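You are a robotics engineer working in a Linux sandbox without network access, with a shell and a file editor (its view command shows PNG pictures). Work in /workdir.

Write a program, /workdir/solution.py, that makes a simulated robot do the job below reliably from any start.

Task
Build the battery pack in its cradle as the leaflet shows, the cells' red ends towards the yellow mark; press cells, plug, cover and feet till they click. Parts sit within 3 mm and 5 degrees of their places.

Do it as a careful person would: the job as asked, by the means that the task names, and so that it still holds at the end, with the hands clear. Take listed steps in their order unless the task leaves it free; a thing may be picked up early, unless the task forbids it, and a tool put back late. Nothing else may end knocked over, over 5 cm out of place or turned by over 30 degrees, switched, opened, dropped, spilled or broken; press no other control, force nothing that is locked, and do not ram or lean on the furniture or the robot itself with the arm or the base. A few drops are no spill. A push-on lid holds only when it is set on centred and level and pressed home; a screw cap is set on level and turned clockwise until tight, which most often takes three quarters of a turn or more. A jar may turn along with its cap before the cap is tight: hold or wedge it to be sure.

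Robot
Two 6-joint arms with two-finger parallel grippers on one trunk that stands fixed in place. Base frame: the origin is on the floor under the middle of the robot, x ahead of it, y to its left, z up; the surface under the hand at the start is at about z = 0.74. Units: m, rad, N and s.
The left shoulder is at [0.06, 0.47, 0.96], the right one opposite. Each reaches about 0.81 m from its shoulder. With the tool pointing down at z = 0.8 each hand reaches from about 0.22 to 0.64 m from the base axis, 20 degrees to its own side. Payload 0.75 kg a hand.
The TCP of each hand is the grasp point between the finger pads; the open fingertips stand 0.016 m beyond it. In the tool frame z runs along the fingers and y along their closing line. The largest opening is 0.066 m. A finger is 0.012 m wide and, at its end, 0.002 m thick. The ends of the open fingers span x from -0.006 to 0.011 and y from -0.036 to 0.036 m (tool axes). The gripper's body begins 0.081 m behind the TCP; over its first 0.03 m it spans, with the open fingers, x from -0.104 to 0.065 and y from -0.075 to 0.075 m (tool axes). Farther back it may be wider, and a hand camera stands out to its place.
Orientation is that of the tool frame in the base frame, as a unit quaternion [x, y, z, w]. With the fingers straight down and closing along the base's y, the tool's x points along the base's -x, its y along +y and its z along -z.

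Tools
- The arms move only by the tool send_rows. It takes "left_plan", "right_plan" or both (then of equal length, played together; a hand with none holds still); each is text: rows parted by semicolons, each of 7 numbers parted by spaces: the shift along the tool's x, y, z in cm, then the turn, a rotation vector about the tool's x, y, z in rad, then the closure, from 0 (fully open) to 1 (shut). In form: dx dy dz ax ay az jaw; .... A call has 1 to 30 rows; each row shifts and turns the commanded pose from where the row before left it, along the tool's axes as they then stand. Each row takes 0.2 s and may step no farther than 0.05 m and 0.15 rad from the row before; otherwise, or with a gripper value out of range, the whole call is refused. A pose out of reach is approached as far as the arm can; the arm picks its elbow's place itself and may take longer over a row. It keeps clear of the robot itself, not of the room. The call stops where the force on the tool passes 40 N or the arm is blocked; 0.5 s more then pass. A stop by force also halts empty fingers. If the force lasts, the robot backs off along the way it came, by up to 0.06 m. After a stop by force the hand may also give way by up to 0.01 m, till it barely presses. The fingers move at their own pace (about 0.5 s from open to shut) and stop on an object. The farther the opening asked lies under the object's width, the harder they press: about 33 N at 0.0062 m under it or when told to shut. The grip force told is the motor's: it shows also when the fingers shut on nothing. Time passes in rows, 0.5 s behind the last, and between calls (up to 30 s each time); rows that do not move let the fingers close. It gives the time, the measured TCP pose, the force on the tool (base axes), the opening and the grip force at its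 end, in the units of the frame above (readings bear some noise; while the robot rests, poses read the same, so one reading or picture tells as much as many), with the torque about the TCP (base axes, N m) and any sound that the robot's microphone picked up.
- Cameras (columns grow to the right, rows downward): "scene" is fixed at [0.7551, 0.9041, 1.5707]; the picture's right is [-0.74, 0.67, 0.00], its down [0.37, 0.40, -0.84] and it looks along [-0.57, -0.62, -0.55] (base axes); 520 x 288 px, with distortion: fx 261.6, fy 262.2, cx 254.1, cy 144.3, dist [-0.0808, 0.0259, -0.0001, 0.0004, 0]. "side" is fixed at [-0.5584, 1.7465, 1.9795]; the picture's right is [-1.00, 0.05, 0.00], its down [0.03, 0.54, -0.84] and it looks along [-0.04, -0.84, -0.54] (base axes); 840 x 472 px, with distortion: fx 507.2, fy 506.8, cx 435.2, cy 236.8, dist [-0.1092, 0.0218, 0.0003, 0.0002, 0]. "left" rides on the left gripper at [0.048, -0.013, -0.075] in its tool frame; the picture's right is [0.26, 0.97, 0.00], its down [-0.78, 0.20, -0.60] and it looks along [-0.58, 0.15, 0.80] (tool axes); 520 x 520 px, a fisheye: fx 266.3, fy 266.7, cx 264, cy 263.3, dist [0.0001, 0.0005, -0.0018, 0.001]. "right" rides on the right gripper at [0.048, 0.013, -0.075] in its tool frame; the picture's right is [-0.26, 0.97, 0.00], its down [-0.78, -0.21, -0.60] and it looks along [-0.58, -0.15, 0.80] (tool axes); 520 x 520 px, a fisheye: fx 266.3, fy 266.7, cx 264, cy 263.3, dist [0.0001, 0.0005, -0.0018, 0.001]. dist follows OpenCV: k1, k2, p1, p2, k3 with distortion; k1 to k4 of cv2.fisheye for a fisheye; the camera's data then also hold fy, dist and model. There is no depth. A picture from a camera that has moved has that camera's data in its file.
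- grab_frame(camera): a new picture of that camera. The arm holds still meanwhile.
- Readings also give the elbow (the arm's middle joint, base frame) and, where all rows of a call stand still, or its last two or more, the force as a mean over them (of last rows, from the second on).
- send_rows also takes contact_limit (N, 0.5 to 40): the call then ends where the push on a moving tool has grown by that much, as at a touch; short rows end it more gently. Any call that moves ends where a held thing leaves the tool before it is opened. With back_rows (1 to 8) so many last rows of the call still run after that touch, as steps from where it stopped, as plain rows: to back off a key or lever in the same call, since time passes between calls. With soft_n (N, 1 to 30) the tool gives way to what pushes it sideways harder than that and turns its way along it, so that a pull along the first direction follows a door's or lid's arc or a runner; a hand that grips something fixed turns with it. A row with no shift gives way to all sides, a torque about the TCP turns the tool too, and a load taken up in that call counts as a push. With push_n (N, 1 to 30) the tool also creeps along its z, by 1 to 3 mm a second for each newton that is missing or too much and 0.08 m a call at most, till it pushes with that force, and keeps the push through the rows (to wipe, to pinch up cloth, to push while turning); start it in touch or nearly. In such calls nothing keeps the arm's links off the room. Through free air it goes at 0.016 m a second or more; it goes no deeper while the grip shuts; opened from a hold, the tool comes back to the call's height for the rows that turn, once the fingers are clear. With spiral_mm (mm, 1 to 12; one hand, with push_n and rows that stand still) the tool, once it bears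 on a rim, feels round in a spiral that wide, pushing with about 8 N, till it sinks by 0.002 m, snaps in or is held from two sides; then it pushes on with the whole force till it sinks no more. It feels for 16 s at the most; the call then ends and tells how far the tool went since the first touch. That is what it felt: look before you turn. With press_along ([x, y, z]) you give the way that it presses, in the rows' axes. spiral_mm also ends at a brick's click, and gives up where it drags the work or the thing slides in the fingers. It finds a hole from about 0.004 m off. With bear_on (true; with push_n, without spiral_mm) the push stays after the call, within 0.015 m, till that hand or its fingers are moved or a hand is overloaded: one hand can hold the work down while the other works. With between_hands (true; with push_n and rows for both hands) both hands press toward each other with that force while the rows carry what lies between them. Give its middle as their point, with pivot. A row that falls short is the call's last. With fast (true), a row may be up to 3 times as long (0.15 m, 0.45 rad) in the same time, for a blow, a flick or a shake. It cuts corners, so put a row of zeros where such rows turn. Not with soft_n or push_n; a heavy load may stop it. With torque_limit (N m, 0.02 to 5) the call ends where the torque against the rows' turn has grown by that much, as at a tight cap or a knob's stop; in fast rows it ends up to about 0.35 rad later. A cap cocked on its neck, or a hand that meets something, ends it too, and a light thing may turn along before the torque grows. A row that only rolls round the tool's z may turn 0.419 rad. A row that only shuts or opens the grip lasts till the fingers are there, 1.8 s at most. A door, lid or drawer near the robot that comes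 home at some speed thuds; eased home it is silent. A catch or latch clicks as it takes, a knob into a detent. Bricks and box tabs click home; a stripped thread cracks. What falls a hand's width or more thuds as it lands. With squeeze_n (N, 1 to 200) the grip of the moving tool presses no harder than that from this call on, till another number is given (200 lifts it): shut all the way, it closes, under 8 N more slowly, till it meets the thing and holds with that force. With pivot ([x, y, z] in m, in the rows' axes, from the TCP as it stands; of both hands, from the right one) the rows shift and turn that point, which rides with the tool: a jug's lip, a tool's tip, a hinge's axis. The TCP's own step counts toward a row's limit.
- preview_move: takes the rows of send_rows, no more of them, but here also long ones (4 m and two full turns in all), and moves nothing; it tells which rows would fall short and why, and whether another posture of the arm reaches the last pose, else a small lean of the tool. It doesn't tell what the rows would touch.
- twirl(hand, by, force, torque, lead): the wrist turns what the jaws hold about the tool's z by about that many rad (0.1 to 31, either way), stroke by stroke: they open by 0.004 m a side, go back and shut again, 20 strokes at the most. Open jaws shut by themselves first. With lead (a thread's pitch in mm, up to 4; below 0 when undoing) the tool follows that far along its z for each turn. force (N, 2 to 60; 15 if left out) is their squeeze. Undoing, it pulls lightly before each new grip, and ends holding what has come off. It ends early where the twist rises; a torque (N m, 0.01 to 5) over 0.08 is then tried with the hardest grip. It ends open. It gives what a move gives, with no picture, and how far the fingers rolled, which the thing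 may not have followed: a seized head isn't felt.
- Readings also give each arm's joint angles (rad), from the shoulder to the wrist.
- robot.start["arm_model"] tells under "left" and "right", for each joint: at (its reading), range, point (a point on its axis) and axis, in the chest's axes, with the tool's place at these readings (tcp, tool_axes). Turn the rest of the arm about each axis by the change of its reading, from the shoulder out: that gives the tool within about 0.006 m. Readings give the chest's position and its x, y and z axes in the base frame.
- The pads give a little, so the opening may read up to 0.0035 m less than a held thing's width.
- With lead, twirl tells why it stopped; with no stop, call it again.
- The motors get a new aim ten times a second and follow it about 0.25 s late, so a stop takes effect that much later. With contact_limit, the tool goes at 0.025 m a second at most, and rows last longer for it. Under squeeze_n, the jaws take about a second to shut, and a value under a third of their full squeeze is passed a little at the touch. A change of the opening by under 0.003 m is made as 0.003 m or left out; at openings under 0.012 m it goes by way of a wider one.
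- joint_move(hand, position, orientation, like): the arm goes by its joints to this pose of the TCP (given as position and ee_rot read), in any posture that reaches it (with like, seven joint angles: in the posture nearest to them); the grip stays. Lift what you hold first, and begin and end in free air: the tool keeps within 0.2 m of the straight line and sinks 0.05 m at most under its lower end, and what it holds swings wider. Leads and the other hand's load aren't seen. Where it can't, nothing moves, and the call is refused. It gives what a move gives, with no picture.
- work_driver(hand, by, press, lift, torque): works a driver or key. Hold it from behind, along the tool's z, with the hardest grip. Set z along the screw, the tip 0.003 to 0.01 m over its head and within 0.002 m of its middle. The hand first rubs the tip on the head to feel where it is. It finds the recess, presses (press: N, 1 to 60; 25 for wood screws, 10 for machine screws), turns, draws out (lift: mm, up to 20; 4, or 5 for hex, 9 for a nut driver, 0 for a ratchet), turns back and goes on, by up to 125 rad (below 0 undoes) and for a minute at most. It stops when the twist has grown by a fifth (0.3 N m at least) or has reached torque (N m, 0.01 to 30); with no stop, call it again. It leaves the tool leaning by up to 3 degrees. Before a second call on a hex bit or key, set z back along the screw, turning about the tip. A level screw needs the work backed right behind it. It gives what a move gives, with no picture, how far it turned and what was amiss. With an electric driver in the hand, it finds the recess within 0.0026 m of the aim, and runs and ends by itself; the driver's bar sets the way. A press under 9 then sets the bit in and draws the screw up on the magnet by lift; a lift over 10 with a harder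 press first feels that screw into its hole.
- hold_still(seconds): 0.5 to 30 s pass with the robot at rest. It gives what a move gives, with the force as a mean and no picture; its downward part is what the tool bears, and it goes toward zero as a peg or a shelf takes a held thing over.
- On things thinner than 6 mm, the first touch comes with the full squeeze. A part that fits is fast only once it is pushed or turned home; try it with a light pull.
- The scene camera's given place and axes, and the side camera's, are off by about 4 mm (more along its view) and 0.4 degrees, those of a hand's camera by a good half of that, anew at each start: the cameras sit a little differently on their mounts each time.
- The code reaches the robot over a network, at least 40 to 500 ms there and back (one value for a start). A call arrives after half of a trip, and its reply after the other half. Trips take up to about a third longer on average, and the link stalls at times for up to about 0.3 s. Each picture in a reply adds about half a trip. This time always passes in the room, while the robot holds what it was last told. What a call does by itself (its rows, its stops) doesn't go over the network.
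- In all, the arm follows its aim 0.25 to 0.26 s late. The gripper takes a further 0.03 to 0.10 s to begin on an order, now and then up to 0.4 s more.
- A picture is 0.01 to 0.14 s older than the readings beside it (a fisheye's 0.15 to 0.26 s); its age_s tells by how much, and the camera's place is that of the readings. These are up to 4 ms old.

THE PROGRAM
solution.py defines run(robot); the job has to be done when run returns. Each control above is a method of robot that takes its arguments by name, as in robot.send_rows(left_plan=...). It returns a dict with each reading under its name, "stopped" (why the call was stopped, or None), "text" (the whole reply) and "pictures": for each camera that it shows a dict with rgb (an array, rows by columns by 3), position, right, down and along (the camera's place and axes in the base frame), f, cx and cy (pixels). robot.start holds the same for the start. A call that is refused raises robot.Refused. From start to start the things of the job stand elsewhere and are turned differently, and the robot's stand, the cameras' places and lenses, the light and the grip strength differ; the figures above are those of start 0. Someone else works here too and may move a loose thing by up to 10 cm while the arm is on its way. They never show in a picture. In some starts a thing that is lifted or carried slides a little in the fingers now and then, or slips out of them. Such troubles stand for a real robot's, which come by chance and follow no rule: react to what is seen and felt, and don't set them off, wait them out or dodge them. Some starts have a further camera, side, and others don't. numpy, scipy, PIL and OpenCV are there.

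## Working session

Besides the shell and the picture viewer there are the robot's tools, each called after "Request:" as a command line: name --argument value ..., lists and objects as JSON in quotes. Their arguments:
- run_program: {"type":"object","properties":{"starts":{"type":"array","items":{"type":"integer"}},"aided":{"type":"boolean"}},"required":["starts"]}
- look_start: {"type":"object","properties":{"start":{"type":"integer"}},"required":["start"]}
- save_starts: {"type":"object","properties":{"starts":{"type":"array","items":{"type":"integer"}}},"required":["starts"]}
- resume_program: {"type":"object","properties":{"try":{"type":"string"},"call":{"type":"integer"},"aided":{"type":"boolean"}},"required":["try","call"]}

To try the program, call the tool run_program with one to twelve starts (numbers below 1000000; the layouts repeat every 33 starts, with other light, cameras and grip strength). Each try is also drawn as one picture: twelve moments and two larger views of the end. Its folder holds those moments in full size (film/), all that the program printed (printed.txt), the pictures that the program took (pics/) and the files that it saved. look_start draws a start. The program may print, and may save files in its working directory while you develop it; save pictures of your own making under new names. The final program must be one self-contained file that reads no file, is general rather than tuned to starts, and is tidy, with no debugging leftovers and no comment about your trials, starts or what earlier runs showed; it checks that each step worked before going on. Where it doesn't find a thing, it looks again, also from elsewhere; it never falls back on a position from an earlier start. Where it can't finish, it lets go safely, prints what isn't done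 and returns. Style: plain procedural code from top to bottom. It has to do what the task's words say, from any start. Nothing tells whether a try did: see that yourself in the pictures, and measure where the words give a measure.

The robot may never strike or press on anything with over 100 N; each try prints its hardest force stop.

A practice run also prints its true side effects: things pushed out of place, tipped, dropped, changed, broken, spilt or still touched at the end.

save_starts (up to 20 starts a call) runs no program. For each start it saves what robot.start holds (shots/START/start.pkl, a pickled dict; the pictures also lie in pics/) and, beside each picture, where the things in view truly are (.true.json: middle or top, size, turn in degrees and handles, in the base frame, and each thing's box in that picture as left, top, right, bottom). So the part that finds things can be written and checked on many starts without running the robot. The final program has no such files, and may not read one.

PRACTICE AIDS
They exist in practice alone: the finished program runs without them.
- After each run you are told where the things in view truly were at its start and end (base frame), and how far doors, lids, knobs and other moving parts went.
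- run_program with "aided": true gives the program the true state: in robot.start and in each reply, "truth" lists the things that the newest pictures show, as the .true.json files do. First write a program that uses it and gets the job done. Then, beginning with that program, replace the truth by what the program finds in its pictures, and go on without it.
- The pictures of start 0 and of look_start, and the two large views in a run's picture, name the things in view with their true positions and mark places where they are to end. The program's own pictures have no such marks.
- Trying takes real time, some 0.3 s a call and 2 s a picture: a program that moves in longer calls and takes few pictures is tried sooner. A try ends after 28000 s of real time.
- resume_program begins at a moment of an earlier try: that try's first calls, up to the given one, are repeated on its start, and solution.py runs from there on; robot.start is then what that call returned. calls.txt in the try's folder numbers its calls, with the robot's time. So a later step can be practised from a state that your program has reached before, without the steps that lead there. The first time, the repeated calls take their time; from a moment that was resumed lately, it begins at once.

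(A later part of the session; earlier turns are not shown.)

```bash
cd /workdir && cat src/d_calib.py src/e_find.py
```

```text
# ---------------------------------------------------------------- calibration

def fit_mount(picture):
    """Measures how the camera sits on the hand from the open fingers' silhouettes."""
    hand = picture['hand']
    mirror = np.array([1, -SIDE[hand], 1])
    outline = np.vstack([edge(a * mirror, b * mirror, out * mirror, DARK, 2, 0.5) for a, b, out in FINGER_EDGES])
    whole = dict(picture, free=np.ones_like(picture['free']))
    camera = eye(picture)
    result = fit([whole], lambda viewer: outline, camera @ inv(mount(hand)), [0.003] * 3 + [0.004] * 3,
                 radii=(14, 9, 5, 3, 2, 2))
    if result['share'] > 0.5:
        S['sightings'].append((hand, None, inv(camera) @ result['pose'], loosened(result['info'], 0.2 * MM, 0.1 * DEG)))


def loosened(info, length, angle):
    """The information that is left if a random shift and turn of that size come on top."""
    return info @ np.linalg.inv(np.eye(6) + np.diag([length ** 2] * 3 + [angle ** 2] * 3) @ info)


def carried_over(X, origin):
    """Turns a twist about origin, in base axes, into one of the pose X in its own axes."""
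    R = X[:3, :3].T
    return np.block([[R, R @ np.cross(X[:3, 3] - origin, np.eye(3))], [np.zeros((3, 3)), R]])


def calibrate():
    """Joint offsets, camera mounts and the cradle's pose that best explain all sightings."""
    spread = np.r_[[1 * DEG, 0.7 * DEG, 0.7 * DEG, 2.5 * DEG, 2.5 * DEG, 2.5 * DEG, *[2.2 * MM] * 3, *[0.25 * DEG] * 3] * 2,
                   1, 1, 1 * MM, 1]
    for _ in range(4):
        X = S['cradle']
        now = np.r_[S['offsets']['left'], S['mount']['left'], S['offsets']['right'], S['mount']['right'],
                    0, 0, X[2, 3] - CRADLE_TOP, 0]
        H, g = np.diag(spread ** -2.0), now / spread ** 2
        for hand, q, seen, info in S['sightings']:
            first = 12 * HANDS.index(hand)
            J = np.zeros((6, 28))
            frame, arm = (np.eye(4), None) if q is None else forward(hand, q + S['offsets'][hand])
            thing = np.eye(4) if q is None else X
            camera = frame @ mount(hand)
            J[:, first + 6:first + 12] = -carried_over(thing, camera[:3, 3]) @ np.kron(np.eye(2), camera[:3, :3])
            if q is not None:
                J[:, first:first + 6] = -carried_over(X, frame[:3, 3]) @ arm
                J[:, 24:] = np.eye(6)[:, [0, 1, 2, 5]]
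            miss = untwist(inv(camera @ seen) @ thing)
            weight = info / (1 + miss @ info @ miss / 25)
            H, g = H + J.T @ weight @ J, g + J.T @ weight @ miss
        step = -np.linalg.solve(H, g)
        for first, hand in zip((0, 12), HANDS):
            S['offsets'][hand] = S['offsets'][hand] + step[first:first + 6]
            S['mount'][hand] = S['mount'][hand] + step[first + 6:first + 12]
        S['cradle'] = X @ lying(*step[24:])


def note_cradle(picture, result):
    """Keeps a good fit of the cradle for the calibration."""
    if result['count'] < 50 or result['share'] < 0.55:
        return False
    S['sightings'].append((picture['hand'], joints(picture['hand'], picture['tool']), inv(eye(picture)) @ result['pose'],
                           loosened(result['info'], 0.3 * MM, 0.08 * DEG)))
    return True


def blobs(mask, places, least, most):
    """The points (x, y) of each patch of the mask whose area in mm2 lies between least and most."""
    cell = (np.linalg.norm(places[0, 1] - places[0, 0]) / MM) ** 2
    count, labels, stats, _ = cv2.connectedComponentsWithStats(mask.astype(np.uint8))
    return [places[labels == i][:, :2] for i in range(1, count) if least < stats[i, 4] * cell < most]


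def extent(points):
    """Middle, length, width and direction of the smallest rectangle around the points."""
    middle, (length, width), angle = cv2.minAreaRect((points / MM).astype(np.float32))
    if length < width:
        length, width, angle = width, length, angle + 90
    return np.array(middle) * MM, length * MM, width * MM, angle * DEG


def search_cradle(picture):
    """Looks for the cradle anywhere in the picture, beginning at each yellow patch."""
    camera = eye(picture)
    places = plane(camera[:2, 3] + 0.1 * camera[:2, 2], (0.35, 0.35), CRADLE_TOP, 1.5 * MM)
    masks, seen = evidence([picture], places, ('yellow', 'level'))
    best = {'count': 0, 'share': 0}
    for patch in blobs(masks['yellow'] > 0.5, places, 120, 900):
        middle, length, width, angle = extent(patch)
        if not 0.03 < length < 0.06 or width > 0.018:
            continue
        for yaw in (angle + np.pi / 2, angle - np.pi / 2):
            X = lying(*middle, CRADLE_TOP, yaw) @ shift(-0.131)
            plate = np.abs(apply(inv(X), places)[..., :2]) < (0.12, 0.025)
            if np.median(np.r_[masks['level'][plate.all(-1) & seen], 0]) < 0.04:
                continue
            from_mark = lambda viewer: CRADLE_EDGES - np.r_[0.131, np.zeros(11)]
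            for height in (-0.012, 0, 0.012):
                start = scan(picture, from_mark, X @ shift(0.131, 0, height), 0.004, 12 * DEG) @ shift(-0.131)
                result = fit([picture], cradle_shape, start, [0.02, 0.02, 0.015, 4 * DEG, 4 * DEG, 10 * DEG], radii=(9, 7, 5, 3, 2, 2))
                best = max(best, result, key=lambda r: r['count'] * r['share'])
    return best if best['count'] > 90 and best['share'] > 0.6 else {'count': 0, 'share': 0}


def track_cradle(picture, doubt, boxes=()):
    """Fits the cradle near where the calibration expects it; doubt is how far off that may be."""
    start = S['cradle'] if doubt < 0.003 else scan(picture, cradle_shape, S['cradle'], 2 * doubt, 6 * doubt, boxes)
    return note_cradle(picture, fit([picture], cradle_shape, start, [doubt] * 3 + [4 * doubt] * 3, boxes))


def view_pose(hand, point, distance, yaw, least_tilt=0):
    """A pose from which the camera sees the point past the fingertips, leaning no more than needed."""
    outward = unit(np.r_[point[:2] - shoulder(hand)[:2], 0])
    for tilt in np.arange(least_tilt, 60, 4) * DEG:
        R = rot(np.cross(outward, [0, 0, 1]) * tilt) @ rz(yaw) @ DOWN
        M = pose(R, point - R @ (MOUNT[hand][:3, 3] + distance * unit(np.array([-0.2, 0.05 * SIDE[hand], 1]))))
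        if in_reach(hand, M, 0.585):
            return M
    return None


def rest_pose(hand):
    return pose(DOWN, (0.27, 0.44 * SIDE[hand], 0.98))


def overview():
    """Eight pictures that cover the bench."""
    pictures = []
    for x, left_y, right_y in ((0.36, 0.24, -0.17), (0.36, 0.02, -0.42), (0.58, 0.02, -0.40), (0.58, 0.22, -0.17)):
        move_both({hand: [view_pose(hand, np.array([x, y, TABLE]), 0.32, -0.26 * SIDE[hand])]
                   for hand, y in zip(HANDS, (left_y, right_y))})
        pictures += [look(hand) for hand in HANDS]
    return pictures


def find_cradle(pictures):
    """Calibrates both arms on the cradle; tells whether each hand's camera has found it."""
    for picture in pictures[:6]:
        fit_mount(picture)
    calibrate()
    found = sorted(((search_cradle(picture), picture) for picture in pictures), key=lambda pair: -pair[0]['count'])
    result, first = found[0]
    if not result['count']:
        return False
    S['cradle'] = lying(*result['pose'][:2, 3], CRADLE_TOP, yaw_of(result['pose']))
    for hand in (first['hand'], OTHER[first['hand']]):
        result, first = next(pair for pair in found if pair[1]['hand'] == hand)
        for along in (0.08, 0.12, 0.0):
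            if not result['count']:
                move(OTHER[hand], rest_pose(OTHER[hand]))
                move(hand, view_pose(hand, apply(S['cradle'], [along, 0, 0]), 0.28, -0.26 * SIDE[hand]))
                first = look(hand)
                result = search_cradle(first)
        if not note_cradle(first, result):
            return False
        calibrate()
        for picture in pictures:
            if picture['hand'] == hand and picture is not first and track_cradle(picture, 0.006):
                calibrate()
    return True


def refine_calibration():
    """Close views of the cradle with the wrists turned both ways."""
    for hand in HANDS:
        move(OTHER[hand], rest_pose(OTHER[hand]))
        for yaw, tilt in ((-90, 24), (90, 12)):
            point = apply(S['cradle'], [-0.04 * SIDE[hand], 0, 0])
            move(hand, view_pose(hand, point, 0.21, (yaw * SIDE[hand] - 25 * SIDE[hand]) * DEG, tilt))
            picture = look(hand)
            if track_cradle(picture, 0.005):
                calibrate()


# ---------------------------------------------------------------- finding things

# How each kind looks from above: the height of that view, then weighted patches (mm) of the colour layers.
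PATTERNS = {
    'holder': (4, [('blue', 1, (-120, 120, -44, 44))]),
    'shell': (5, [('dark', 0.7, (-108, 106, -27, 27)), ('yellow', 0.3, (112, 126, -25, 25)),
                  ('dark', -0.15, (-110, 110, 34, 42)), ('dark', -0.15, (-110, 110, -42, -34))]),
    'cover': (10, [('dark', 1, (-108, 108, -27, 27)), ('dark', -0.2, (-110, 110, 38, 46)), ('dark', -0.2, (-110, 110, -46, -38)),
                   ('dark', -0.15, (118, 126, -27, 27)), ('dark', -0.15, (-126, -118, -27, 27))]),
    'cell': (10, [('green', 0.55, (-30, 19, -6, 6)), ('red', 0.45, (23, 31, -6, 6))]),
    'plug': (15, [('cream', 0.8, (-8, 8, -18, 18)), ('gold', 0.5, (-8, 8, -18, 18)), ('cream', -0.25, (-26, -18, -20, 20)),
                  ('cream', -0.25, (18, 26, -20, 20)), ('cream', -0.25, (-10, 10, 28, 36)), ('cream', -0.25, (-10, 10, -36, -28))]),
    'foot': (12, [('level', 4, (-10, 10, -5, 5)), ('level', -1.2, (-12, 12, 8, 11)), ('level', -1.2, (-12, 12, -11, -8)),
                  ('level', -0.8, (13, 16, -7, 7)), ('level', -0.8, (-16, -13, -7, 7)), ('plain', 1, (-10, 10, -5, 5)),
                  ('strange', -4, (-35, 35, -30, 30))]),
}
GRID = 2 * MM
BENCH_MIDDLE, BENCH_HALF = (0.5, -0.1), (0.32, 0.6)


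def paint(image, places, points, value):
    """Fills the hull of the points in an image that lies on the grid of places."""
    step = places[0, 1, 0] - places[0, 0, 0]
    hull = cv2.convexHull(np.int32(np.round((points[:, :2] - places[0, 0, :2]) / step * 16)))
    cv2.fillConvexPoly(image, hull, value, cv2.LINE_8, 4)


def candidates(pictures, kind, middle, half, taken, count):
    """The best places for a thing of that kind, apart from the things taken: (score, pose) each."""
    height, patches = PATTERNS[kind]
    places = plane(middle, half, TABLE + height * MM, GRID)
    names = sorted({name for name, _, _ in patches})
    maps, seen = evidence(pictures, places, names, taken)
    stack = np.dstack([maps[name] for name in names])
    size = int(max(np.hypot(max(np.abs(box[:2])), max(np.abs(box[2:]))) for _, _, box in patches) * MM / GRID) + 1
    stack = cv2.copyMakeBorder(stack, size, size, size, size, cv2.BORDER_CONSTANT)
    u, v = np.meshgrid(*[np.arange(-size, size + 1) * GRID / MM] * 2)
    best, angles = np.full(seen.shape, -9.0), np.zeros(seen.shape)
    for angle in np.arange(0, 360 if kind in ('shell', 'cell') else 180, 4 if size > 25 else 7.5) * DEG:
        x, y = u * np.cos(angle) + v * np.sin(angle), v * np.cos(angle) - u * np.sin(angle)
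        kernel = np.zeros(u.shape + (len(names),), np.float32)
        for name, weight, (x0, x1, y0, y1) in patches:
            inside = np.clip(np.minimum.reduce([x - x0, x1 - x, y - y0, y1 - y]) * MM / GRID + 0.5, 0, 1)
            kernel[..., names.index(name)] += weight * inside / inside.sum()
        score = cv2.matchTemplate(stack, kernel, cv2.TM_CCORR)
        angles[score > best] = angle
        best = np.maximum(best, score)
    found = []
    for _ in range(count):
        at = np.unravel_index(best.argmax(), best.shape)
        X = lying(*places[at][:2], TABLE, angles[at])
        found.append((best[at], X))
        paint(best, places, apply(X, corners(np.add(SOLIDS[kind][0], [-5, 5] * 3))), -9)
    return found


def best_views(pictures, point, count):
    """The pictures that show the point from nearest."""
    views = [picture for picture in pictures
             if sample(picture['free'], pixels(picture, apply(inv(eye(picture)), point[None])))[0] > 0.99]
    return sorted(views, key=lambda picture: np.linalg.norm(eye(picture)[:3, 3] - point))[:count]


def upright(X):
    """A cell's pose, rolled so that its y is level."""
    y = unit(np.cross([0, 0, 1], X[:3, 0]))
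    return pose(np.stack([X[:3, 0], y, np.cross(X[:3, 0], y)], 1), X[:3, 3])


def refit(pictures, kind, start, across, height, lean, boxes, radii=(7, 5, 3, 2, 2)):
    """Fits a thing that rests near start; the numbers are how far off that may be."""
    up = np.abs(start[2, :3]) > 0.7
    spread = np.r_[np.where(up, height, across), np.where(up, 12 * across, lean)]
    if kind == 'cell':
        spread[3] = 1e-5
    result = fit(pictures, SHAPES[kind], start, spread, boxes, radii, 1.2 if kind == 'foot' else 3.0)
    if kind == 'cell':
        result['pose'] = upright(result['pose'])
    return result


def comb_score(pictures, X):
    """How well the stripes that the pictures show lie where a plug at X has its comb."""
    score = 0.0
    y = np.linspace(-18.8, 18.8, 48, endpoint=False)
    lines = [(8 * s, z, s, 0) for s in (1, -1) for z in (-7, -5, 0, 3, 6)] + [(x, 10 * s, 0, s) for s in (1, -1) for x in (-6, -3, 4, 6)]
    for picture in pictures:
        viewer = apply(inv(X), eye(picture)[:3, 3])
        for x, z, *normal in lines:
            at = pixels(picture, apply(inv(eye(picture)) @ X, np.c_[0 * y + x, y, 0 * y + z] * MM))
            if unit(viewer - [x * MM, 0, z * MM])[::2] @ normal > 0.3 and sample(picture['free'], at).min() > 0.99:
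                blue = sample(picture['smooth'], at)[:, 2]
                stripes = abs(np.mean((blue - blue.mean()) * np.exp(2j * np.pi * y / 4.7))) / (blue.mean() + 10)
                score += (stripes - 0.008) * (1 if x > 3 and z > -2 else -1)
    return score


def plug_pose(pictures, X, boxes):
    """Fits the plug, whose length lies along X's y, and tells from its comb which side is up."""
    options = []
    for turn, height in ((0, 10), (-90, 8)):
        start = lying(*X[:2, 3], X[2, 3] + height * MM, yaw_of(X)) @ pose(ry(turn * DEG))
        result = refit(pictures, 'plug', start, 0.004, 0.0012, 0.03, boxes)
        for flip in (np.eye(3), rx(np.pi), ry(np.pi), rz(np.pi)):
            turned = result['pose'] @ pose(flip)
            options.append(dict(result, pose=turned, score=comb_score(pictures, turned) + 0.5 * result['share']))
    return max(options, key=lambda option: option['score'])


def board_pose(pictures, holder):
    """Fits the board in the clips along either edge of the holder."""
    results = []
    for side in (1, -1):
        start = holder['pose'] @ shift(0, 0.039 * side, 0.004)
        results.append(refit(best_views(pictures, start[:3, 3], 3), 'board', start, 0.003, 0.001, 0.02, others()))
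    return max(results, key=lambda result: result['share'])


def foot_score(pictures, X):
    """Near 1 if X has an even top of about the bench's grey, a little pinker, and dark sides."""
    features = []
    for picture in pictures:
        at = lambda points: pixels(picture, apply(inv(eye(picture)) @ X, points))
        colour = lambda points: np.log(sample(picture['smooth'], at(points)) + 4).reshape(-1, 3)
        top = colour(plane((0, 0), (0.009, 0.0045), 0.012, 1.5 * MM))
        ring = np.array([[0.028 * np.cos(a), 0.025 * np.sin(a), 0] for a in np.linspace(0, 2 * np.pi, 40)])
        bare = sample(layers(picture)['plain'] * picture['free'], at(ring)) > 0.5
        r, g, b = top.mean(0) - np.median(colour(ring)[bare] if bare.sum() > 3 else top, 0)
        viewer = apply(inv(X), eye(picture)[:3, 3])
        sides = [colour(np.array([side])).mean() - top.mean() for side in MM * np.array([(12, 0, 6), (-12, 0, 6), (0, 7, 6), (0, -7, 6)])
                 if (viewer - side)[:2] @ unit(side[:2]) > 0.25 * viewer[2]]
        features.append([((r + b) / 2 - g - 0.011) / 0.01, (r - b - 0.006) / 0.022, (g + 0.05) / 0.09,
                         max(top.mean(1).std() - 0.025, 0) / 0.015, max(max(sides, default=-0.45) + 0.45, 0) / 0.15])
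    return 1 - np.square(np.median(features, 0)).sum() / 10


LEAST_SCORE = {'holder': 0.6, 'shell': 0.75, 'cover': 0.7, 'cell': 0.62, 'plug': 0.6, 'foot': 1.0}
COUNT = {'holder': 1, 'shell': 1, 'cover': 1, 'cell': 6, 'board': 1, 'plug': 1, 'foot': 2}


def known(kind, placed=None):
    return [thing for thing in S['things'] if thing['kind'] == kind and placed in (None, thing['placed'])]


def find(pictures, kind, middle, half):
    """Adds to the known things those of that kind that are missing and show in this part of the bench."""
    missing = COUNT[kind] - len(known(kind))
    if kind == 'board':
        results = [board_pose(pictures, holder) for holder in known('holder')][:missing]
        S['things'] += [{'kind': kind, 'pose': r['pose'], 'placed': False} for r in results if r['share'] > 0.4]
        return
    flat = ('cradle', 'holder', 'shell', 'cover')
    taken = [thing for thing in S['things'] if thing['kind'] not in flat or kind in ('plug', 'foot') or
             kind != 'cell' and thing['kind'] in flat[2:]]
    results = []
    for score, X in candidates(pictures, kind, middle, half, taken, missing + 2 + 3 * (kind == 'foot')) if missing else ():
        views = best_views(pictures, X[:3, 3], 3)
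        if score < LEAST_SCORE[kind] or not views:
            continue
        if kind == 'plug':
            result = plug_pose(views, X, others())
        elif kind == 'cell':
            result = refit(views, kind, X @ shift(z=0.011), 0.004, 0.004, 0.12, others())
        else:
            result = refit(views, kind, X, 0.005, 0.0012, 0.01, others(), (9, 7, 5, 3, 2, 2) if kind in flat else (4, 3, 2, 2))
        if kind == 'foot':
            score = foot_score(best_views(pictures, X[:3, 3], 4), result['pose'])
        S['trace'].append((kind, score, result))
        if result['share'] > 0.4 and score > 0.45:
            results.append((score + 0.2 * result['share'], result['pose']))
    results.sort(key=lambda result: -result[0])
    S['things'] += [{'kind': kind, 'pose': X, 'placed': False} for _, X in results[:missing]]


# ---------------------------------------------------------------- the room on the bench

MAP = plane((0.55, -0.05), (0.4, 0.7), TABLE, MM)
COARSE = MAP[::10, ::10]


def open_view(picture):
    """Mask of the pixels that show bench, floor or a known thing."""
    level = cv2.GaussianBlur(np.log(picture['smooth'].mean(2) + 4), (0, 0), 1.0)
    even = np.hypot(cv2.Sobel(level, -1, 1, 0), cv2.Sobel(level, -1, 0, 1)) < 0.11
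    plain = np.uint8((layers(picture)['plain'] > 0.5) & even & (picture['free'] > 0))
    labels = cv2.connectedComponents(cv2.erode(plain, np.ones((3, 3), np.uint8)), connectivity=4)[1].astype(np.float32)
    near = np.round(pixels(picture, apply(inv(eye(picture)), plane((0.42, -0.08), (0.14, 0.45), TABLE, 0.01)))).astype(int)
    near = labels[near[..., 1].clip(0, len(labels) - 1), near[..., 0].clip(0, labels.shape[1] - 1)]
    names, counts = np.unique(near[near > 0], return_counts=True)
    bench = cv2.dilate(np.uint8(np.isin(labels, names[counts > 8])), np.ones((7, 7), np.uint8))
    floor = cv2.morphologyEx(np.uint8(layers(picture)['floor'] > 0.3), cv2.MORPH_OPEN, np.ones((13, 13), np.uint8))
    return cv2.morphologyEx(bench | floor | covered(picture, S['things'], 10), cv2.MORPH_CLOSE, np.ones((5, 5), np.uint8)) * picture['free']


def map_strangers(pictures):
    """How high things that are not part of the job may stand, and where the bench is bare."""
    levels = np.arange(0, 0.27, 0.015)
    points = COARSE[None] + (levels[:, None] * [0, 0, 1])[:, None, None]
    clear, seen = np.zeros(points.shape[:3], bool), np.zeros(COARSE.shape[:2], bool)
    for picture in pictures:
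        at = pixels(picture, apply(inv(eye(picture)), points))
        clear |= sample(open_view(picture), at) > 0.5
        seen |= sample(picture['free'], at[0]) > 0.99
    heights = (np.cumprod(~clear, 0).sum(0) * 0.015 * seen * (COARSE[..., 0] > 0.27)).astype(np.float32)
    count, labels, stats, _ = cv2.connectedComponentsWithStats((heights > 0).astype(np.uint8))
    depth = cv2.distanceTransform(np.uint8((heights > 0) | ~seen), cv2.DIST_L2, 3) * 0.01
    heights = np.where(stats[labels, 4] > 250, np.minimum(heights, 0.015 + 1.8 * depth), np.minimum(heights, 0.12))  # leaflets lean back
    heights = cv2.dilate(heights, np.ones((3, 3), np.uint8))
    maps, shown = evidence(pictures, COARSE, ['plain'], S['things'])
    bare = seen & (heights == 0) & ((maps['plain'] > 0.5) | ~shown | clear[0] & (COARSE[..., 0] > 0.42))
    full = lambda image: np.repeat(np.repeat(np.pad(image, 1, 'edge'), 10, 0), 10, 1)[15:, 15:][:MAP.shape[0], :MAP.shape[1]]
    S['strangers'], S['bare'] = full(heights), full(bare)


def survey(pictures):
    """Finds all loose things anew."""
    S['things'] = [thing for thing in S['things'] if thing['placed']]
    for kind in COUNT:
        find(pictures, kind, BENCH_MIDDLE, BENCH_HALF)
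    map_strangers(pictures)


def height_map(*but):
    """How high everything stands over the bench, but for the things given."""
    heights = S['strangers'].copy()
    boxes = [apply(thing['pose'], corners(box)) for thing in S['things'] if not any(thing is one for one in but)
             for box in SOLIDS[thing['kind']]]
    own = np.zeros_like(heights)
    for points in sorted(boxes, key=lambda points: points[:, 2].max()):
        paint(own, MAP, points, points[:, 2].max() - TABLE)
    return np.maximum(heights, own)
```

```bash
cd /workdir && cat src/f_plan.py src/z_run.py dev/common.py dev/survey.py tplan.py off.py
```

```text
# ---------------------------------------------------------------- planning grasps

TIP = MM * np.array([[8.7, 0, 16.8], [0, 0, 15.4]])  # the corners of a fingertip


def gripper_points(width):
    """Points on the fingers at that opening, and points on the body, in the tool frame."""
    fingers = []
    for back in (0, 2, 4, 7, 10, 14, 19, 25, 32, 40, 50, 60):
        near, far, out = 8.7 + 0.1 * back, -0.29 * back, 2 + 0.78 * back
        rim = np.array([(far, 0), (far, 2 + 0.1 * back), (near - 8, out), (near, out), (near, 0), (far, 0)])
        fingers += [(*(a + (b - a) * t), 16.3 - back) for a, b in zip(rim, rim[1:]) for t in (0, 0.33, 0.67)]
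    fingers = MM * np.array(fingers) + [0, width / 2, 0]
    body = [(x, y, z) for x in np.linspace(-104, 65, 10) for y in np.linspace(-75, 75, 9) for z in (-81, -111)
            if z == -81 or x in (-104, 65) or abs(y) == 75]
    body += [(x, y, -64) for x in (35, 50, 65) for y in (-30, -10, 10, 30)]
    body += [(x, y, z) for x in (-45, 0, 45) for y in (-40, 0, 40) for z in (-160, -200, -240)]
    return np.vstack([fingers, fingers * [1, -1, 1]]), MM * np.array(body)


def grasp(turn, pitch, along, lowest):
    """The tool in a thing's frame: turned about z and leaning between its fingers by these degrees,
    its tips so many mm along the thing and their lowest corner at that height."""
    R = rz(turn * DEG) @ ry(pitch * DEG) @ DOWN
    tip = TIP @ R.T
    return pose(R, np.array([along, 0, lowest]) * MM - [*tip.mean(0)[:2], tip[:, 2].min()])


def grasps(turns, pitches, alongs, lowest):
    return [grasp(turn, pitch, along, lowest) for turn in turns for pitch in pitches for along in alongs]


PITCHES = range(-42, 37, 6)
GRASPS = {
    'shell': grasps((0, 180), PITCHES, range(-75, 76, 15), 1.5),
    'cover': grasps((0, 180), PITCHES, range(-75, 76, 15), 4),
    'cell': grasps((0, 180), PITCHES, (-12, -8, -4, 0, 4, 8, 12), -4.5),
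    'board': grasps((0, 180), PITCHES, (-30, -15, 0, 15, 30), 12),
    'plug': [pose(ry(a * DEG) @ rz(turn * DEG) @ DOWN) @ shift(-0.004, 0, -0.012) for a in range(-180, 180, 6) for turn in (0, 180)],
    'foot': grasps((0, 180, 90, 270), PITCHES, (0,), 5.2),
}
GRASPS = {kind: np.array(poses) for kind, poses in GRASPS.items()}
THICKNESS = {'shell': (0, 0.058), 'cover': (0, 0.058), 'cell': (0, 0.018), 'board': (0, 0.002), 'plug': (0, 0.04), 'foot': (0.024, 0.014)}
LEEWAY = 0.011  # by how much the fingers open beyond a thing to take it


def thickness(kind, G):
    """How thick the thing is between the fingers, for a grasp G."""
    return THICKNESS[kind][int(abs(G[1, 1]) > 0.7)]


def terrain(*but):
    """The height map, widened a little and a lot."""
    heights = height_map(*but)
    return [cv2.dilate(heights, cv2.getStructuringElement(cv2.MORPH_ELLIPSE, (size, size))) for size in (3, 9, 25)]


def sinking(heights, poses, points):
    """For each pose, how deep the lowest of its points lies under the map."""
    moved = (points @ poses[:, :3, :3].transpose(0, 2, 1) + poses[:, None, :3, 3] - MAP[0, 0]).astype(np.float32)
    u, v = (np.clip(moved[..., i] / MM + 0.5, 0, heights.shape[1 - i] - 1).astype(int) for i in (0, 1))
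    return (heights[v, u] - moved[..., 2]).max(1)


def reach_cost(hand, poses):
    """Infinite for poses out of reach, and growing with the tool's lean and towards the arm's limits."""
    wrist = poses[:, :3, 3] - poses[:, :3, 2] * HAND_LENGTH - shoulder(hand)
    distance = np.linalg.norm(wrist, axis=1)
    heading = np.arctan2(wrist[:, 1], wrist[:, 0])
    dip = np.arctan2(-wrist[:, 2], np.hypot(wrist[:, 0], wrist[:, 1])) + np.arccos(np.clip(distance / (UPPER_ARM + FOREARM), 0, 1))
    forearm = np.stack([np.cos(heading) * np.cos(dip), np.sin(heading) * np.cos(dip), -np.sin(dip)], 1)
    local = np.einsum('nij,ni->nj', poses[:, :3, :3], forearm)
    roll = np.abs(np.arctan2(local[:, 1], -local[:, 0]))
    lean = np.arccos(np.clip(-poses[:, 2, 2], -1, 1))
    cost = 0.6 * (lean / (30 * DEG)) ** 2 + np.clip((distance - 0.585) / 0.012, 0, None) ** 2 + np.clip((roll - 2.5) / 0.3, 0, None) ** 2
    return np.where((distance < 0.599) & (distance > 0.24) & (local[:, 2] < 0.88) & (roll < 2.8) & (lean < 50 * DEG), cost, np.inf)


def touch_cost(maps, poses, width):
    """Grows with how near the gripper, at that opening, comes to anything."""
    fingers, body = gripper_points(min(width, WIDEST))
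    deep = lambda heights, points, margin, most: np.clip((sinking(heights, poses, points) + margin) / MM, 0, most)
    return (0.8 * deep(maps[0], fingers, 0, 15) + 0.15 * deep(maps[1], fingers, 0, 15)
            + 0.4 * deep(maps[1], body, 0.004, 30) + 0.08 * deep(maps[2], body, 0.015, 30))


def variants(kind, X, rolls, either_way):
    """The poses that stand for the same place."""
    if kind == 'cell':
        return [X @ pose(rx(roll * DEG)) for roll in rolls]
    return [X, X @ pose(rz(np.pi))] if either_way and kind in ('cover', 'board', 'foot') else [X]


def stand_costs(hand, kind, places, maps, leeway):
    """For each grasp, the least cost of holding the thing at one of the places, and which place that is."""
    G = GRASPS[kind]
    poses = (np.array(places)[:, None] @ G).reshape(-1, 4, 4)
    cost = reach_cost(hand, poses)
    widths = np.tile([thickness(kind, g) for g in G], len(places)) if maps else []
    for width in np.unique(widths):
        chosen = np.isfinite(cost) & (widths == width)
        if chosen.any():
            cost[chosen] += touch_cost(maps, poses[chosen], width + leeway)
    cost = cost.reshape(len(places), -1)
    return cost.min(0), cost.argmin(0)


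PICK_ROLLS = (0, -12, 12, -24, 24, -36, 36)
SEAT_ROLLS = (0, -7, 7, -14, 14, -21, 21)


def pick_costs(kind, X, maps):
    """For each hand: the cost of each grasp on a thing at X, and the thing's pose that goes with it."""
    places = variants(kind, X, PICK_ROLLS, False)
    tips = (GRASPS[kind] @ [*TIP.mean(0), 1])[:, 0]
    off_centre = (tips / (0.012 if kind == 'cell' else 0.045)) ** 2 * (0.3 if kind == 'cell' else 1.0)
    costs = {hand: stand_costs(hand, kind, places, maps, LEEWAY) for hand in HANDS}
    return {hand: (cost + off_centre, np.array(places)[which]) for hand, (cost, which) in costs.items()}


def put_costs(kind, places, maps, weight=1.0):
    costs = {hand: stand_costs(hand, kind, places, maps, 0.003) for hand in HANDS}
    return {hand: (weight * cost, np.array(places)[which]) for hand, (cost, which) in costs.items()}


def best_move(kind, picks, puts):
    """The cheapest way to take a thing from one place to the other with one grasp."""
    hand = min(HANDS, key=lambda hand: (picks[hand][0] + puts[hand][0]).min())
    total = picks[hand][0] + puts[hand][0]
    i = total.argmin()
    return {'cost': total[i], 'hand': hand, 'grasp': GRASPS[kind][i], 'from': picks[hand][1][i], 'to': puts[hand][1][i]}


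def resting(kind, X, x, y, yaw):
    """The pose of a thing that lies like X, at that spot on the bench."""
    R = rz(yaw - yaw_of(X @ pose(rz(np.pi / 2)))) @ X[:3, :3] if kind == 'plug' else rz(yaw)
    low = 0.009 if kind == 'cell' else -(corners(SOLIDS[kind][0]) @ R.T)[:, 2].min()
    return pose(R, (x, y, TABLE + low))


def free_spots(kind, heights):
    """Spots on the bare bench with room for the thing and the fingers: (x, y, room) each."""
    room = cv2.distanceTransform(np.uint8(S['bare'] & (heights < MM))[::2, ::2], cv2.DIST_L2, 3)[::10, ::10] * 2 * MM
    places = MAP[::20, ::20]
    near = np.hypot(places[..., 0] - 0.06, np.abs(places[..., 1]) - 0.47) < 0.64
    chosen = near & (room > {'cell': 0.036, 'plug': 0.036, 'foot': 0.026}.get(kind, 0.04))
    return np.c_[places[chosen][:, :2], room[chosen]]


def has_room(kind, X, heights):
    box = np.add(SOLIDS[kind][0], [-10, 10, -12, 12, 0, 0])
    points = plane((0, 0), (box[1] * MM, box[3] * MM), 0, 4 * MM).reshape(-1, 3)
    return sinking(np.where(S['bare'], heights, 1), X[None], points)[0] < MM - (X[2, 3] - TABLE)


def plug_turn(X):
    """The turn about its length (y) that brings the plug one quarter nearer to standing."""
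    angle = np.arctan2(X[2, 0], X[2, 2])
    return 0.0 if abs(angle) < 45 * DEG else np.sign(angle) * np.pi / 2


def plan_detour(thing, picks, seat_puts, maps):
    """The cheapest move to a spot on the bench, from where the thing goes on to its seat."""
    kind, X = thing['kind'], thing['pose']
    turn = plug_turn(X) if kind == 'plug' else 0.0
    if kind == 'plug':
        X = X @ pose(ry(turn))
    spots = free_spots(kind, maps[0])
    spots = spots[np.random.default_rng(len(spots)).permutation(len(spots))[:70]]

    def judge(rest, room, maps):
        places = variants(kind, rest, (0, -12, 12, -24, 24), False)
        if turn:
            places = [resting(kind, rest @ pose(ry(-turn * lean / 90)), *rest[:2, 3], yaw_of(rest @ pose(rz(np.pi / 2))))
                      for lean in (18,)]
        first = best_move(kind, picks, put_costs(kind, places, maps))
        ready = kind != 'plug' or not plug_turn(rest)
        then = best_move(kind, pick_costs(kind, rest, maps), seat_puts)['cost'] if ready else 0.0
        way = np.linalg.norm(rest[:2, 3] - X[:2, 3]) + 0.5 * np.linalg.norm(rest[:2, 3] - S['cradle'][:2, 3])
        return dict(first, cost=first['cost'] + min(then, 30) + 2 * way + 0.04 / room, rest=rest, room=room, spot=True)

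    rough = [judge(resting(kind, X, x, y, yaw), room, None) for x, y, room in spots for yaw in np.arange(0, 360, 30) * DEG]
    rough = [plan for plan in sorted(rough, key=lambda plan: plan['cost']) if np.isfinite(plan['cost'])]
    fine = []
    for plan in rough:
        if len(fine) < 20 and has_room(kind, plan['rest'], maps[0]):
            fine.append(judge(plan['rest'], plan['room'], maps))
    return min(fine, key=lambda plan: plan['cost'], default={'cost': np.inf})


def plan_seating(things, seats, park=False):
    """The best next move that brings one of the things towards one of the seats, or off the cradle."""
    kind = things[0]['kind']
    maps = terrain()
    puts = [put_costs(kind, variants(kind, seat, SEAT_ROLLS, True), maps, 1.5) for seat in seats]
    plans, starts = [], []
    for thing in things:
        own = terrain(thing)
        picks = pick_costs(kind, thing['pose'], own)
        starts.append((min(picks[hand][0].min() for hand in HANDS), thing, picks, own))
        plans += [dict(best_move(kind, picks, put), thing=thing, seat=i, spot=False) for i, put in enumerate(puts) if not park]
    ease = [min(put[hand][0].min() for hand in HANDS) for put in puts]
    best = min(plans, key=lambda plan: plan['cost'] - ease[plan['seat']], default={'cost': np.inf, 'seat': 0})
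    if best['cost'] - ease[best['seat']] > 5:
        _, thing, picks, own = min(starts, key=lambda start: start[0])
        detour = plan_detour(thing, picks, puts[best['seat']], own)
        if detour['cost'] + 2 < best['cost']:
            return dict(detour, thing=thing, seat=best['seat'])
    return best


# ---------------------------------------------------------------- the seats, in the shell's frame

FAR_ROW = [shift(x, 0.01425, 0.0118) for x in (-0.07, 0, 0.07)]
NEAR_ROW = [shift(x, -0.01425, 0.0118) for x in (-0.07, 0, 0.07)]
BOARD_SEAT = shift(z=0.0025)
PLUG_SEAT = shift(0.119, 0, 0.0137)
COVER_SEAT = shift(z=0.008)
FOOT_SEATS = [COVER_SEAT @ shift(x, 0, 0.0162) for x in (-0.078, 0.078)]
SHELL_SEAT = shift(-0.009)  # in the cradle's frame


def in_the_way(thing):
    """Whether a loose thing lies where the shell has to go."""
    line = apply(inv(S['cradle']) @ thing['pose'], np.linspace(-1, 1, 9)[:, None] * [SOLIDS[thing['kind']][0][1] * MM, 0, 0])
    return (np.abs(line[:, :2]) < (0.135, 0.05)).all(1).any()


def begin(robot):
    S.clear()
    S.update(robot=robot, reading=dict(robot.start), sightings=[], clicks=0, goal={}, cradle=lying(0, 0, CRADLE_TOP, 0))
    for key in ('offsets', 'mount'):
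        S[key] = {hand: np.zeros(6) for hand in HANDS}
    S['aim'] = {hand: read_pose(hand) for hand in HANDS}
    S['band'] = {hand: BAND.copy() for hand in HANDS}
    S['jaw'] = {hand: WIDEST for hand in HANDS}


import pickle, time
np.set_printoptions(linewidth=200, suppress=True, precision=2)
_look = look
LOG = []
def look(hand):
    p = _look(hand)
    LOG.append({k: v for k, v in p.items() if k not in ('smooth', 'free')})
    LOG[-1]['t'] = S['reading']['t']
    return p
def dump(**extra):
    keep = {k: S[k] for k in S if k not in ('robot', 'reading')}
    pickle.dump(dict(pics=LOG, moves=MOVES, S=keep, **extra), open('log.pkl', 'wb'))
def show_cal():
    print('cradle', S['cradle'][:3, 3] * 1000, round(yaw_of(S['cradle']) / DEG, 2), 'sightings', len(S['sightings']))
    for h in HANDS: print(' ', h, S['offsets'][h] / DEG, S['mount'][h][:3] * 1000, S['mount'][h][3:] / DEG)
def truth_of(things, name):
    return [t for t in things if t['name'] == name]
def all_truth(s):
    import json
    out = {}
    for c in ['scene', 'left', 'right', 'side']:
        try: d = json.load(open(f'/workdir/shots/{s}/pics/000_{c}.true.json'))
        except Exception: continue
        for t in d['things']: out[(t['name'], tuple(t['centre']))] = t
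    return list(out.values())
MOVES = []
_learn = learn_friction
def learn_friction(hand):
    goal, lead = S['goal'][hand]
    MOVES.append((hand, goal.copy(), lead.copy(), read_joints(hand), joints(hand, S['aim'][hand]), opening(hand)))
    _learn(hand)
def run(robot):
    begin(robot)
    pics = overview()
    ok = find_cradle(pics)
    errs = []
    if ok:
        refine_calibration()
        rng = np.random.default_rng(0)
        h = 'right'
        for k in range(3):
            M = view_pose(h, apply(S['cradle'], [rng.uniform(0, 0.1), 0, 0]), 0.15, rng.choice([-1.57, 1.57]))
            move(h, shift(z=0.06) @ M)
            move(h, shift(z=0.02) @ M)
            for j in range(3):
                for i in range(4):
                    r = move(h, M)
                    errs.append(np.r_[k, j, i, (tool(h)[:3, 3] - M[:3, 3]) * 1000, rotvec(tool(h)[:3, :3] @ M[:3, :3].T) / DEG])
                M = shift(*rng.uniform(-0.002, 0.002, 2), -0.005) @ M
    print(ok, S['cradle'][:3, 3] * 1000, round(yaw_of(S['cradle']) / DEG, 2), len(S['sightings']))
    dump(errs=errs)
from off import *
from tools_truth import truth
import time,sys
def fake_world(s):
    T=truth(s); S.clear(); S['things']=[]
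    g=lambda n:[t for t in T if t['name']==n]
    h=g('cell holder'); b=g('protection board')[0]
    L=g('leaflet'); drive=g('laptop drive'); fan=g('dusty fan')
    dx,dy=(np.array(drive[0]['centre'][:2])-[0.492,0.275]) if drive else (np.array(fan[0]['centre'][:2])-[0.447,-0.57])
    S['cradle']=lying(0.493+dx,-0.10+dy,CRADLE_TOP,-np.pi/2)
    add=lambda k,X,p=False:S['things'].append(dict(kind=k,pose=X,placed=p))
    add('cradle',S['cradle'],True)
    at=lambda t,z:lying(*t['centre'][:2],z,t['yaw']*DEG)
    for t in h: add('holder',at(t,TABLE))
    add('board',at(b,0.744)); add('shell',at(g('battery shell')[0],TABLE)@shift(-0.009)); add('cover',at(g('battery cover')[0],TABLE))
    for t in g('battery cell'): add('cell',at(t,t['centre'][2]))
    for t in g('rubber foot'): add('foot',at(t,TABLE))
    for t in g('plug block'): add('plug',at(t,0.748)@pose(rz(np.pi)@ry(-np.pi/2)))
    x,y=MAP[...,0]-dx,MAP[...,1]-dy; H=np.zeros(x.shape,np.float32)
    lx,ly,ya=(L[0]['centre'][0]-dx,L[0]['centre'][1]-dy,(L[0]['yaw']+90)*DEG) if L else (0.75,-0.14,0)
    u=(x-lx)*np.cos(ya)+(y-ly)*np.sin(ya)+0.105; v=-(x-lx)*np.sin(ya)+(y-ly)*np.cos(ya)
    H=np.where((u>0)&(abs(v)<0.22),np.minimum(0.015+1.8*u,0.27),H)
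    H=np.where((np.hypot(x-0.492,y-0.275)<0.05),0.12,H); H=np.where(np.hypot(x-.447,y+.57)<0.04,0.03,H); H=np.where((y<-0.64)|(y>0.25)&(x>0.6),0.08,H)
    S['strangers']=H.astype(np.float32); S['bare']=(H==0)&(x>0.255)&((y<0.2)|(x>0.42))
def simulate(s):
    fake_world(s); out=[]; t0=time.time()
    def do(things,seats,park=False):
        for k in range(4):
            p=plan_seating(things,seats,park)
            if not np.isfinite(p['cost']): out.append(things[0]['kind']+':FAIL'); things[0]['placed']=True; return 0
            lean=lambda M:int(np.degrees(np.arccos(min(1,-(M@p['grasp'])[2,2]))))
            out.append(f"{things[0]['kind'][:2]}{'>' if p['spot'] else ':'}{p['hand'][0].upper()}{p['cost']:.0f}({lean(p['from'])},{lean(p['to'])})")
            p['thing']['pose']=p['rest'] if p['spot'] else seats[p['seat']]
            if park: return
            if not p['spot']: p['thing']['placed']=True; return p['seat']
    sh=S['cradle']@SHELL_SEAT
    while True:
        w=[t for t in known('cell',False) if in_the_way(t)]
        if not w: break
        do(w,[sh@FAR_ROW[1]],True)
    do(known('shell'),[sh])
    for kind,row in (('cell',FAR_ROW),('cell',NEAR_ROW),('board',[BOARD_SEAT]),('plug',[PLUG_SEAT]),('cover',[COVER_SEAT]),('foot',FOOT_SEATS)):
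        seats=[sh@x for x in row]
        while seats and known(kind,False): seats.pop(do(known(kind,False),seats) or 0)
    print(s,(S['cradle'][:2,3]*100).round(),' '.join(out),round(time.time()-t0),flush=True)
for s in sys.argv[1:]: simulate(int(s))
from lib import *
import lib, pickle
from tools_view import save, grid
np.set_printoptions(linewidth=200, suppress=True, precision=2)
def load_run(path):
    d = pickle.load(open(path + '/log.pkl', 'rb'))
    S.clear(); S.update(d['S'])
    for p in d['pics']:
        p['smooth'] = cv2.GaussianBlur(p['rgb'].astype(np.float32), (0, 0), 0.7)
        p['free'] = free_view(p)
    return d
def gam(im, g=0.5):
    return (255 * (np.clip(im, 0, 255) / 255.0) ** g).astype(np.uint8)
def ortho(p, frame, hx, hy, step, g=1.0, ticks=10, gain=1.0):
    """hx, hy, step in mm; y is up"""
    x, y = np.meshgrid(np.arange(-hx, hx + 1e-9, step), np.arange(hy, -hy - 1e-9, -step))
    at = pixels(p, apply(inv(eye(p)) @ frame, np.dstack([x, y, 0 * x]) * MM)).astype(np.float32)
    im = gam(cv2.remap(p['rgb'], at, None, cv2.INTER_CUBIC) * gain, g)
    if ticks:
        for t in np.arange(-(hx // ticks) * ticks, hx + 1e-9, ticks):
            u = int(round((t + hx) / step)); cv2.line(im, (u, 0), (u, 14 if t == 0 else 6), (255, 0, 0), 1); cv2.line(im, (u, im.shape[0] - 7), (u, im.shape[0]), (255, 0, 0), 1)
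        for t in np.arange(-(hy // ticks) * ticks, hy + 1e-9, ticks):
            v = int(round((hy - t) / step)); cv2.line(im, (0, v), (14 if t == 0 else 6, v), (255, 0, 0), 1); cv2.line(im, (im.shape[1] - 7, v), (im.shape[1], v), (255, 0, 0), 1)
    return im
def overlay(p, X, outline, scale=2, g=1.0, crop=None, agree=None, im=None):
    im = cv2.resize(gam(p['rgb'], g), None, fx=scale, fy=scale, interpolation=cv2.INTER_CUBIC) if im is None else im
    at = (pixels(p, apply(inv(eye(p)) @ X, outline[:, :3])) + 0.5) * scale - 0.5
    for i, a in enumerate(at):
        c = (0, 255, 255) if agree is None or agree[i] else (255, 0, 255)
        cv2.circle(im, (int(a[0] * 16), int(a[1] * 16)), 12, c, -1, cv2.LINE_AA, 4)
    if crop:
        c = at.mean(0).astype(int); h = crop * scale // 2
        im = np.pad(im, ((h, h), (h, h), (0, 0)))[max(c[1], 0):max(c[1], 0) + 2 * h, max(c[0], 0):max(c[0], 0) + 2 * h]
    return im
def bundle(P, make, params, X, sig_p=2.0, tie=(0.5 * MM, 0.15 * DEG), rounds=(8, 6, 4, 3, 2, 2, 2), common=(0.02, 0.02, 0.002, 0.02, 0.02, 0.1), any_sign=False, least=3.0, boxes=lambda X: ()):
    """make(params dict, viewer) -> outline. Returns params, common pose, per-picture poses"""
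    names = list(params); v = np.array([params[n] for n in names], float); v0 = v.copy(); X0 = X.copy()
    n = len(v); E = np.zeros((len(P), 6))
    sp = np.array([sig_p[k] for k in names]) if isinstance(sig_p, dict) else np.full(n, sig_p)
    for radius in rounds:
        N = n + 6 + 6 * len(P)
        pr = np.r_[sp, common, np.tile([tie[0]] * 3 + [tie[1]] * 3, len(P))] ** -2.0
        H = np.diag(pr); g = pr * np.r_[v - v0, untwist(inv(X0) @ X), E.ravel()]; res = []
        for i, p in enumerate(P):
            Xi = X @ twist(E[i]); cam = eye(p); M = inv(cam) @ Xi; viewer = apply(inv(Xi), cam[:3, 3])
            o = make(dict(zip(names, v)), viewer)
            keep = ~hidden(apply(Xi, o[:, :3]), cam[:3, 3], boxes(Xi))
            found, normal, st, iv = find_edges(p, M, o, radius)
            f = lambda pts: ((pixels(p, pts) - found) * normal).sum(1)
            pts = apply(M, o[:, :3]); miss = f(pts)
            slope = np.stack([f(pts + d * 1e-5) - miss for d in M[:3, :3].T], 1) / 1e-5
            J = np.zeros((len(o), N)); Jp = np.hstack([slope, np.cross(o[:, :3], slope)])
            J[:, n:n + 6] = Jp; J[:, n + 6 + 6 * i:n + 12 + 6 * i] = Jp
            for k in range(n):
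                for dlt in (1e-3, -1e-3):
                    w = v.copy(); w[k] += dlt; o2 = make(dict(zip(names, w)), viewer)
                    if o2.shape == o.shape: J[:, k] = (f(apply(M, o2[:, :3])) - miss) / dlt; break
            w = keep * iv * np.clip(st / least - 1, 0, 1) / (1 + (miss / (0.3 * radius)) ** 2) ** 2 / (0.45 * radius) ** 2
            H += J.T @ (J * w[:, None]); g += J.T @ (w * miss); res += list(miss[(w > 0) & (np.abs(miss) < 2)])
        st = -np.linalg.solve(H, g); v = v + st[:n]; X = X @ twist(st[n:n + 6]); E += st[n + 6:].reshape(-1, 6)
    sd = np.sqrt(np.diag(np.linalg.inv(H)))[:n]
    print({k: f'{a:.2f}±{b:.2f}' for k, a, b in zip(names, v, sd)}, 'rms', round(float(np.std(res)), 2), len(res), 'pose', X[:3, 3] * 1000, rotvec(X[:3, :3]) / DEG)
    print('scatter', E.std(0) * np.r_[[1000] * 3, [1 / DEG] * 3])
    return dict(zip(names, v)), X, [X @ twist(e) for e in E]
def stack(P, Xs, frame, hx, hy, step, near=60, g=0.6, gain=1.5, ticks=5):
    acc = 0; ws = 1e-9
    x, y = np.meshgrid(np.arange(-hx, hx + 1e-9, step), np.arange(hy, -hy - 1e-9, -step))
    for p, X in zip(P, Xs):
        L = apply(frame, np.dstack([x, y, 0 * x]) * MM); v = apply(inv(X), eye(p)[:3, 3])
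        at = pixels(p, apply(inv(eye(p)) @ X, L)).astype(np.float32)
        w = cv2.remap(p['free'], at, None, cv2.INTER_LINEAR) * np.exp(-(np.linalg.norm(L[..., :2] - v[:2], axis=-1) / MM / near) ** 4)
        acc = acc + cv2.remap(p['rgb'].astype(np.float32), at, None, cv2.INTER_CUBIC) * w[..., None]; ws = ws + w
    im = gam(acc / ws[..., None] * gain, g)
    for t in np.arange(-(hx // ticks) * ticks, hx + 1e-9, ticks):
        u = int(round((t + hx) / step)); cv2.line(im, (u, 0), (u, 14 if t == 0 else 6), (255, 0, 0), 1); cv2.line(im, (u, im.shape[0] - 7), (u, im.shape[0]), (255, 0, 0), 1)
    for t in np.arange(-(hy // ticks) * ticks, hy + 1e-9, ticks):
        v = int(round((hy - t) / step)); cv2.line(im, (0, v), (14 if t == 0 else 6, v), (255, 0, 0), 1); cv2.line(im, (im.shape[1] - 7, v), (im.shape[1], v), (255, 0, 0), 1)
    return im
def plot(series, w=480, h=260, title='', dots=False, ylim=None):
    im = np.full((h, w, 3), 255, np.uint8)
    xs = np.concatenate([s[0] for s in series]); ys = np.concatenate([s[1] for s in series])
    x0, x1 = xs.min(), xs.max(); y0, y1 = ylim or (ys.min(), ys.max())
    f = lambda x, y: (int(30 + (x - x0) / (x1 - x0 + 1e-9) * (w - 40)), int(h - 15 - (y - y0) / (y1 - y0 + 1e-9) * (h - 35)))
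    if y0 < 0 < y1: cv2.line(im, f(x0, 0), f(x1, 0), (200, 200, 200))
    if x0 < 0 < x1: cv2.line(im, f(0, y0), f(0, y1), (200, 200, 200))
    for (x, y), c in zip(series, [(0, 0, 0), (220, 0, 0), (0, 0, 230), (0, 160, 0), (200, 0, 200), (0, 170, 170)] * 3):
        pts = [f(a, b) for a, b in zip(x, y)]
        if dots:
            for p in pts: cv2.circle(im, p, 2, c, -1)
        else: cv2.polylines(im, [np.int32(pts)], False, c, 1, cv2.LINE_AA)
    cv2.putText(im, f'{title} y {y0:.1f}..{y1:.1f} x {x0:.1f}..{x1:.1f}', (30, 12), 0, 0.42, (0, 0, 0))
    return im
```

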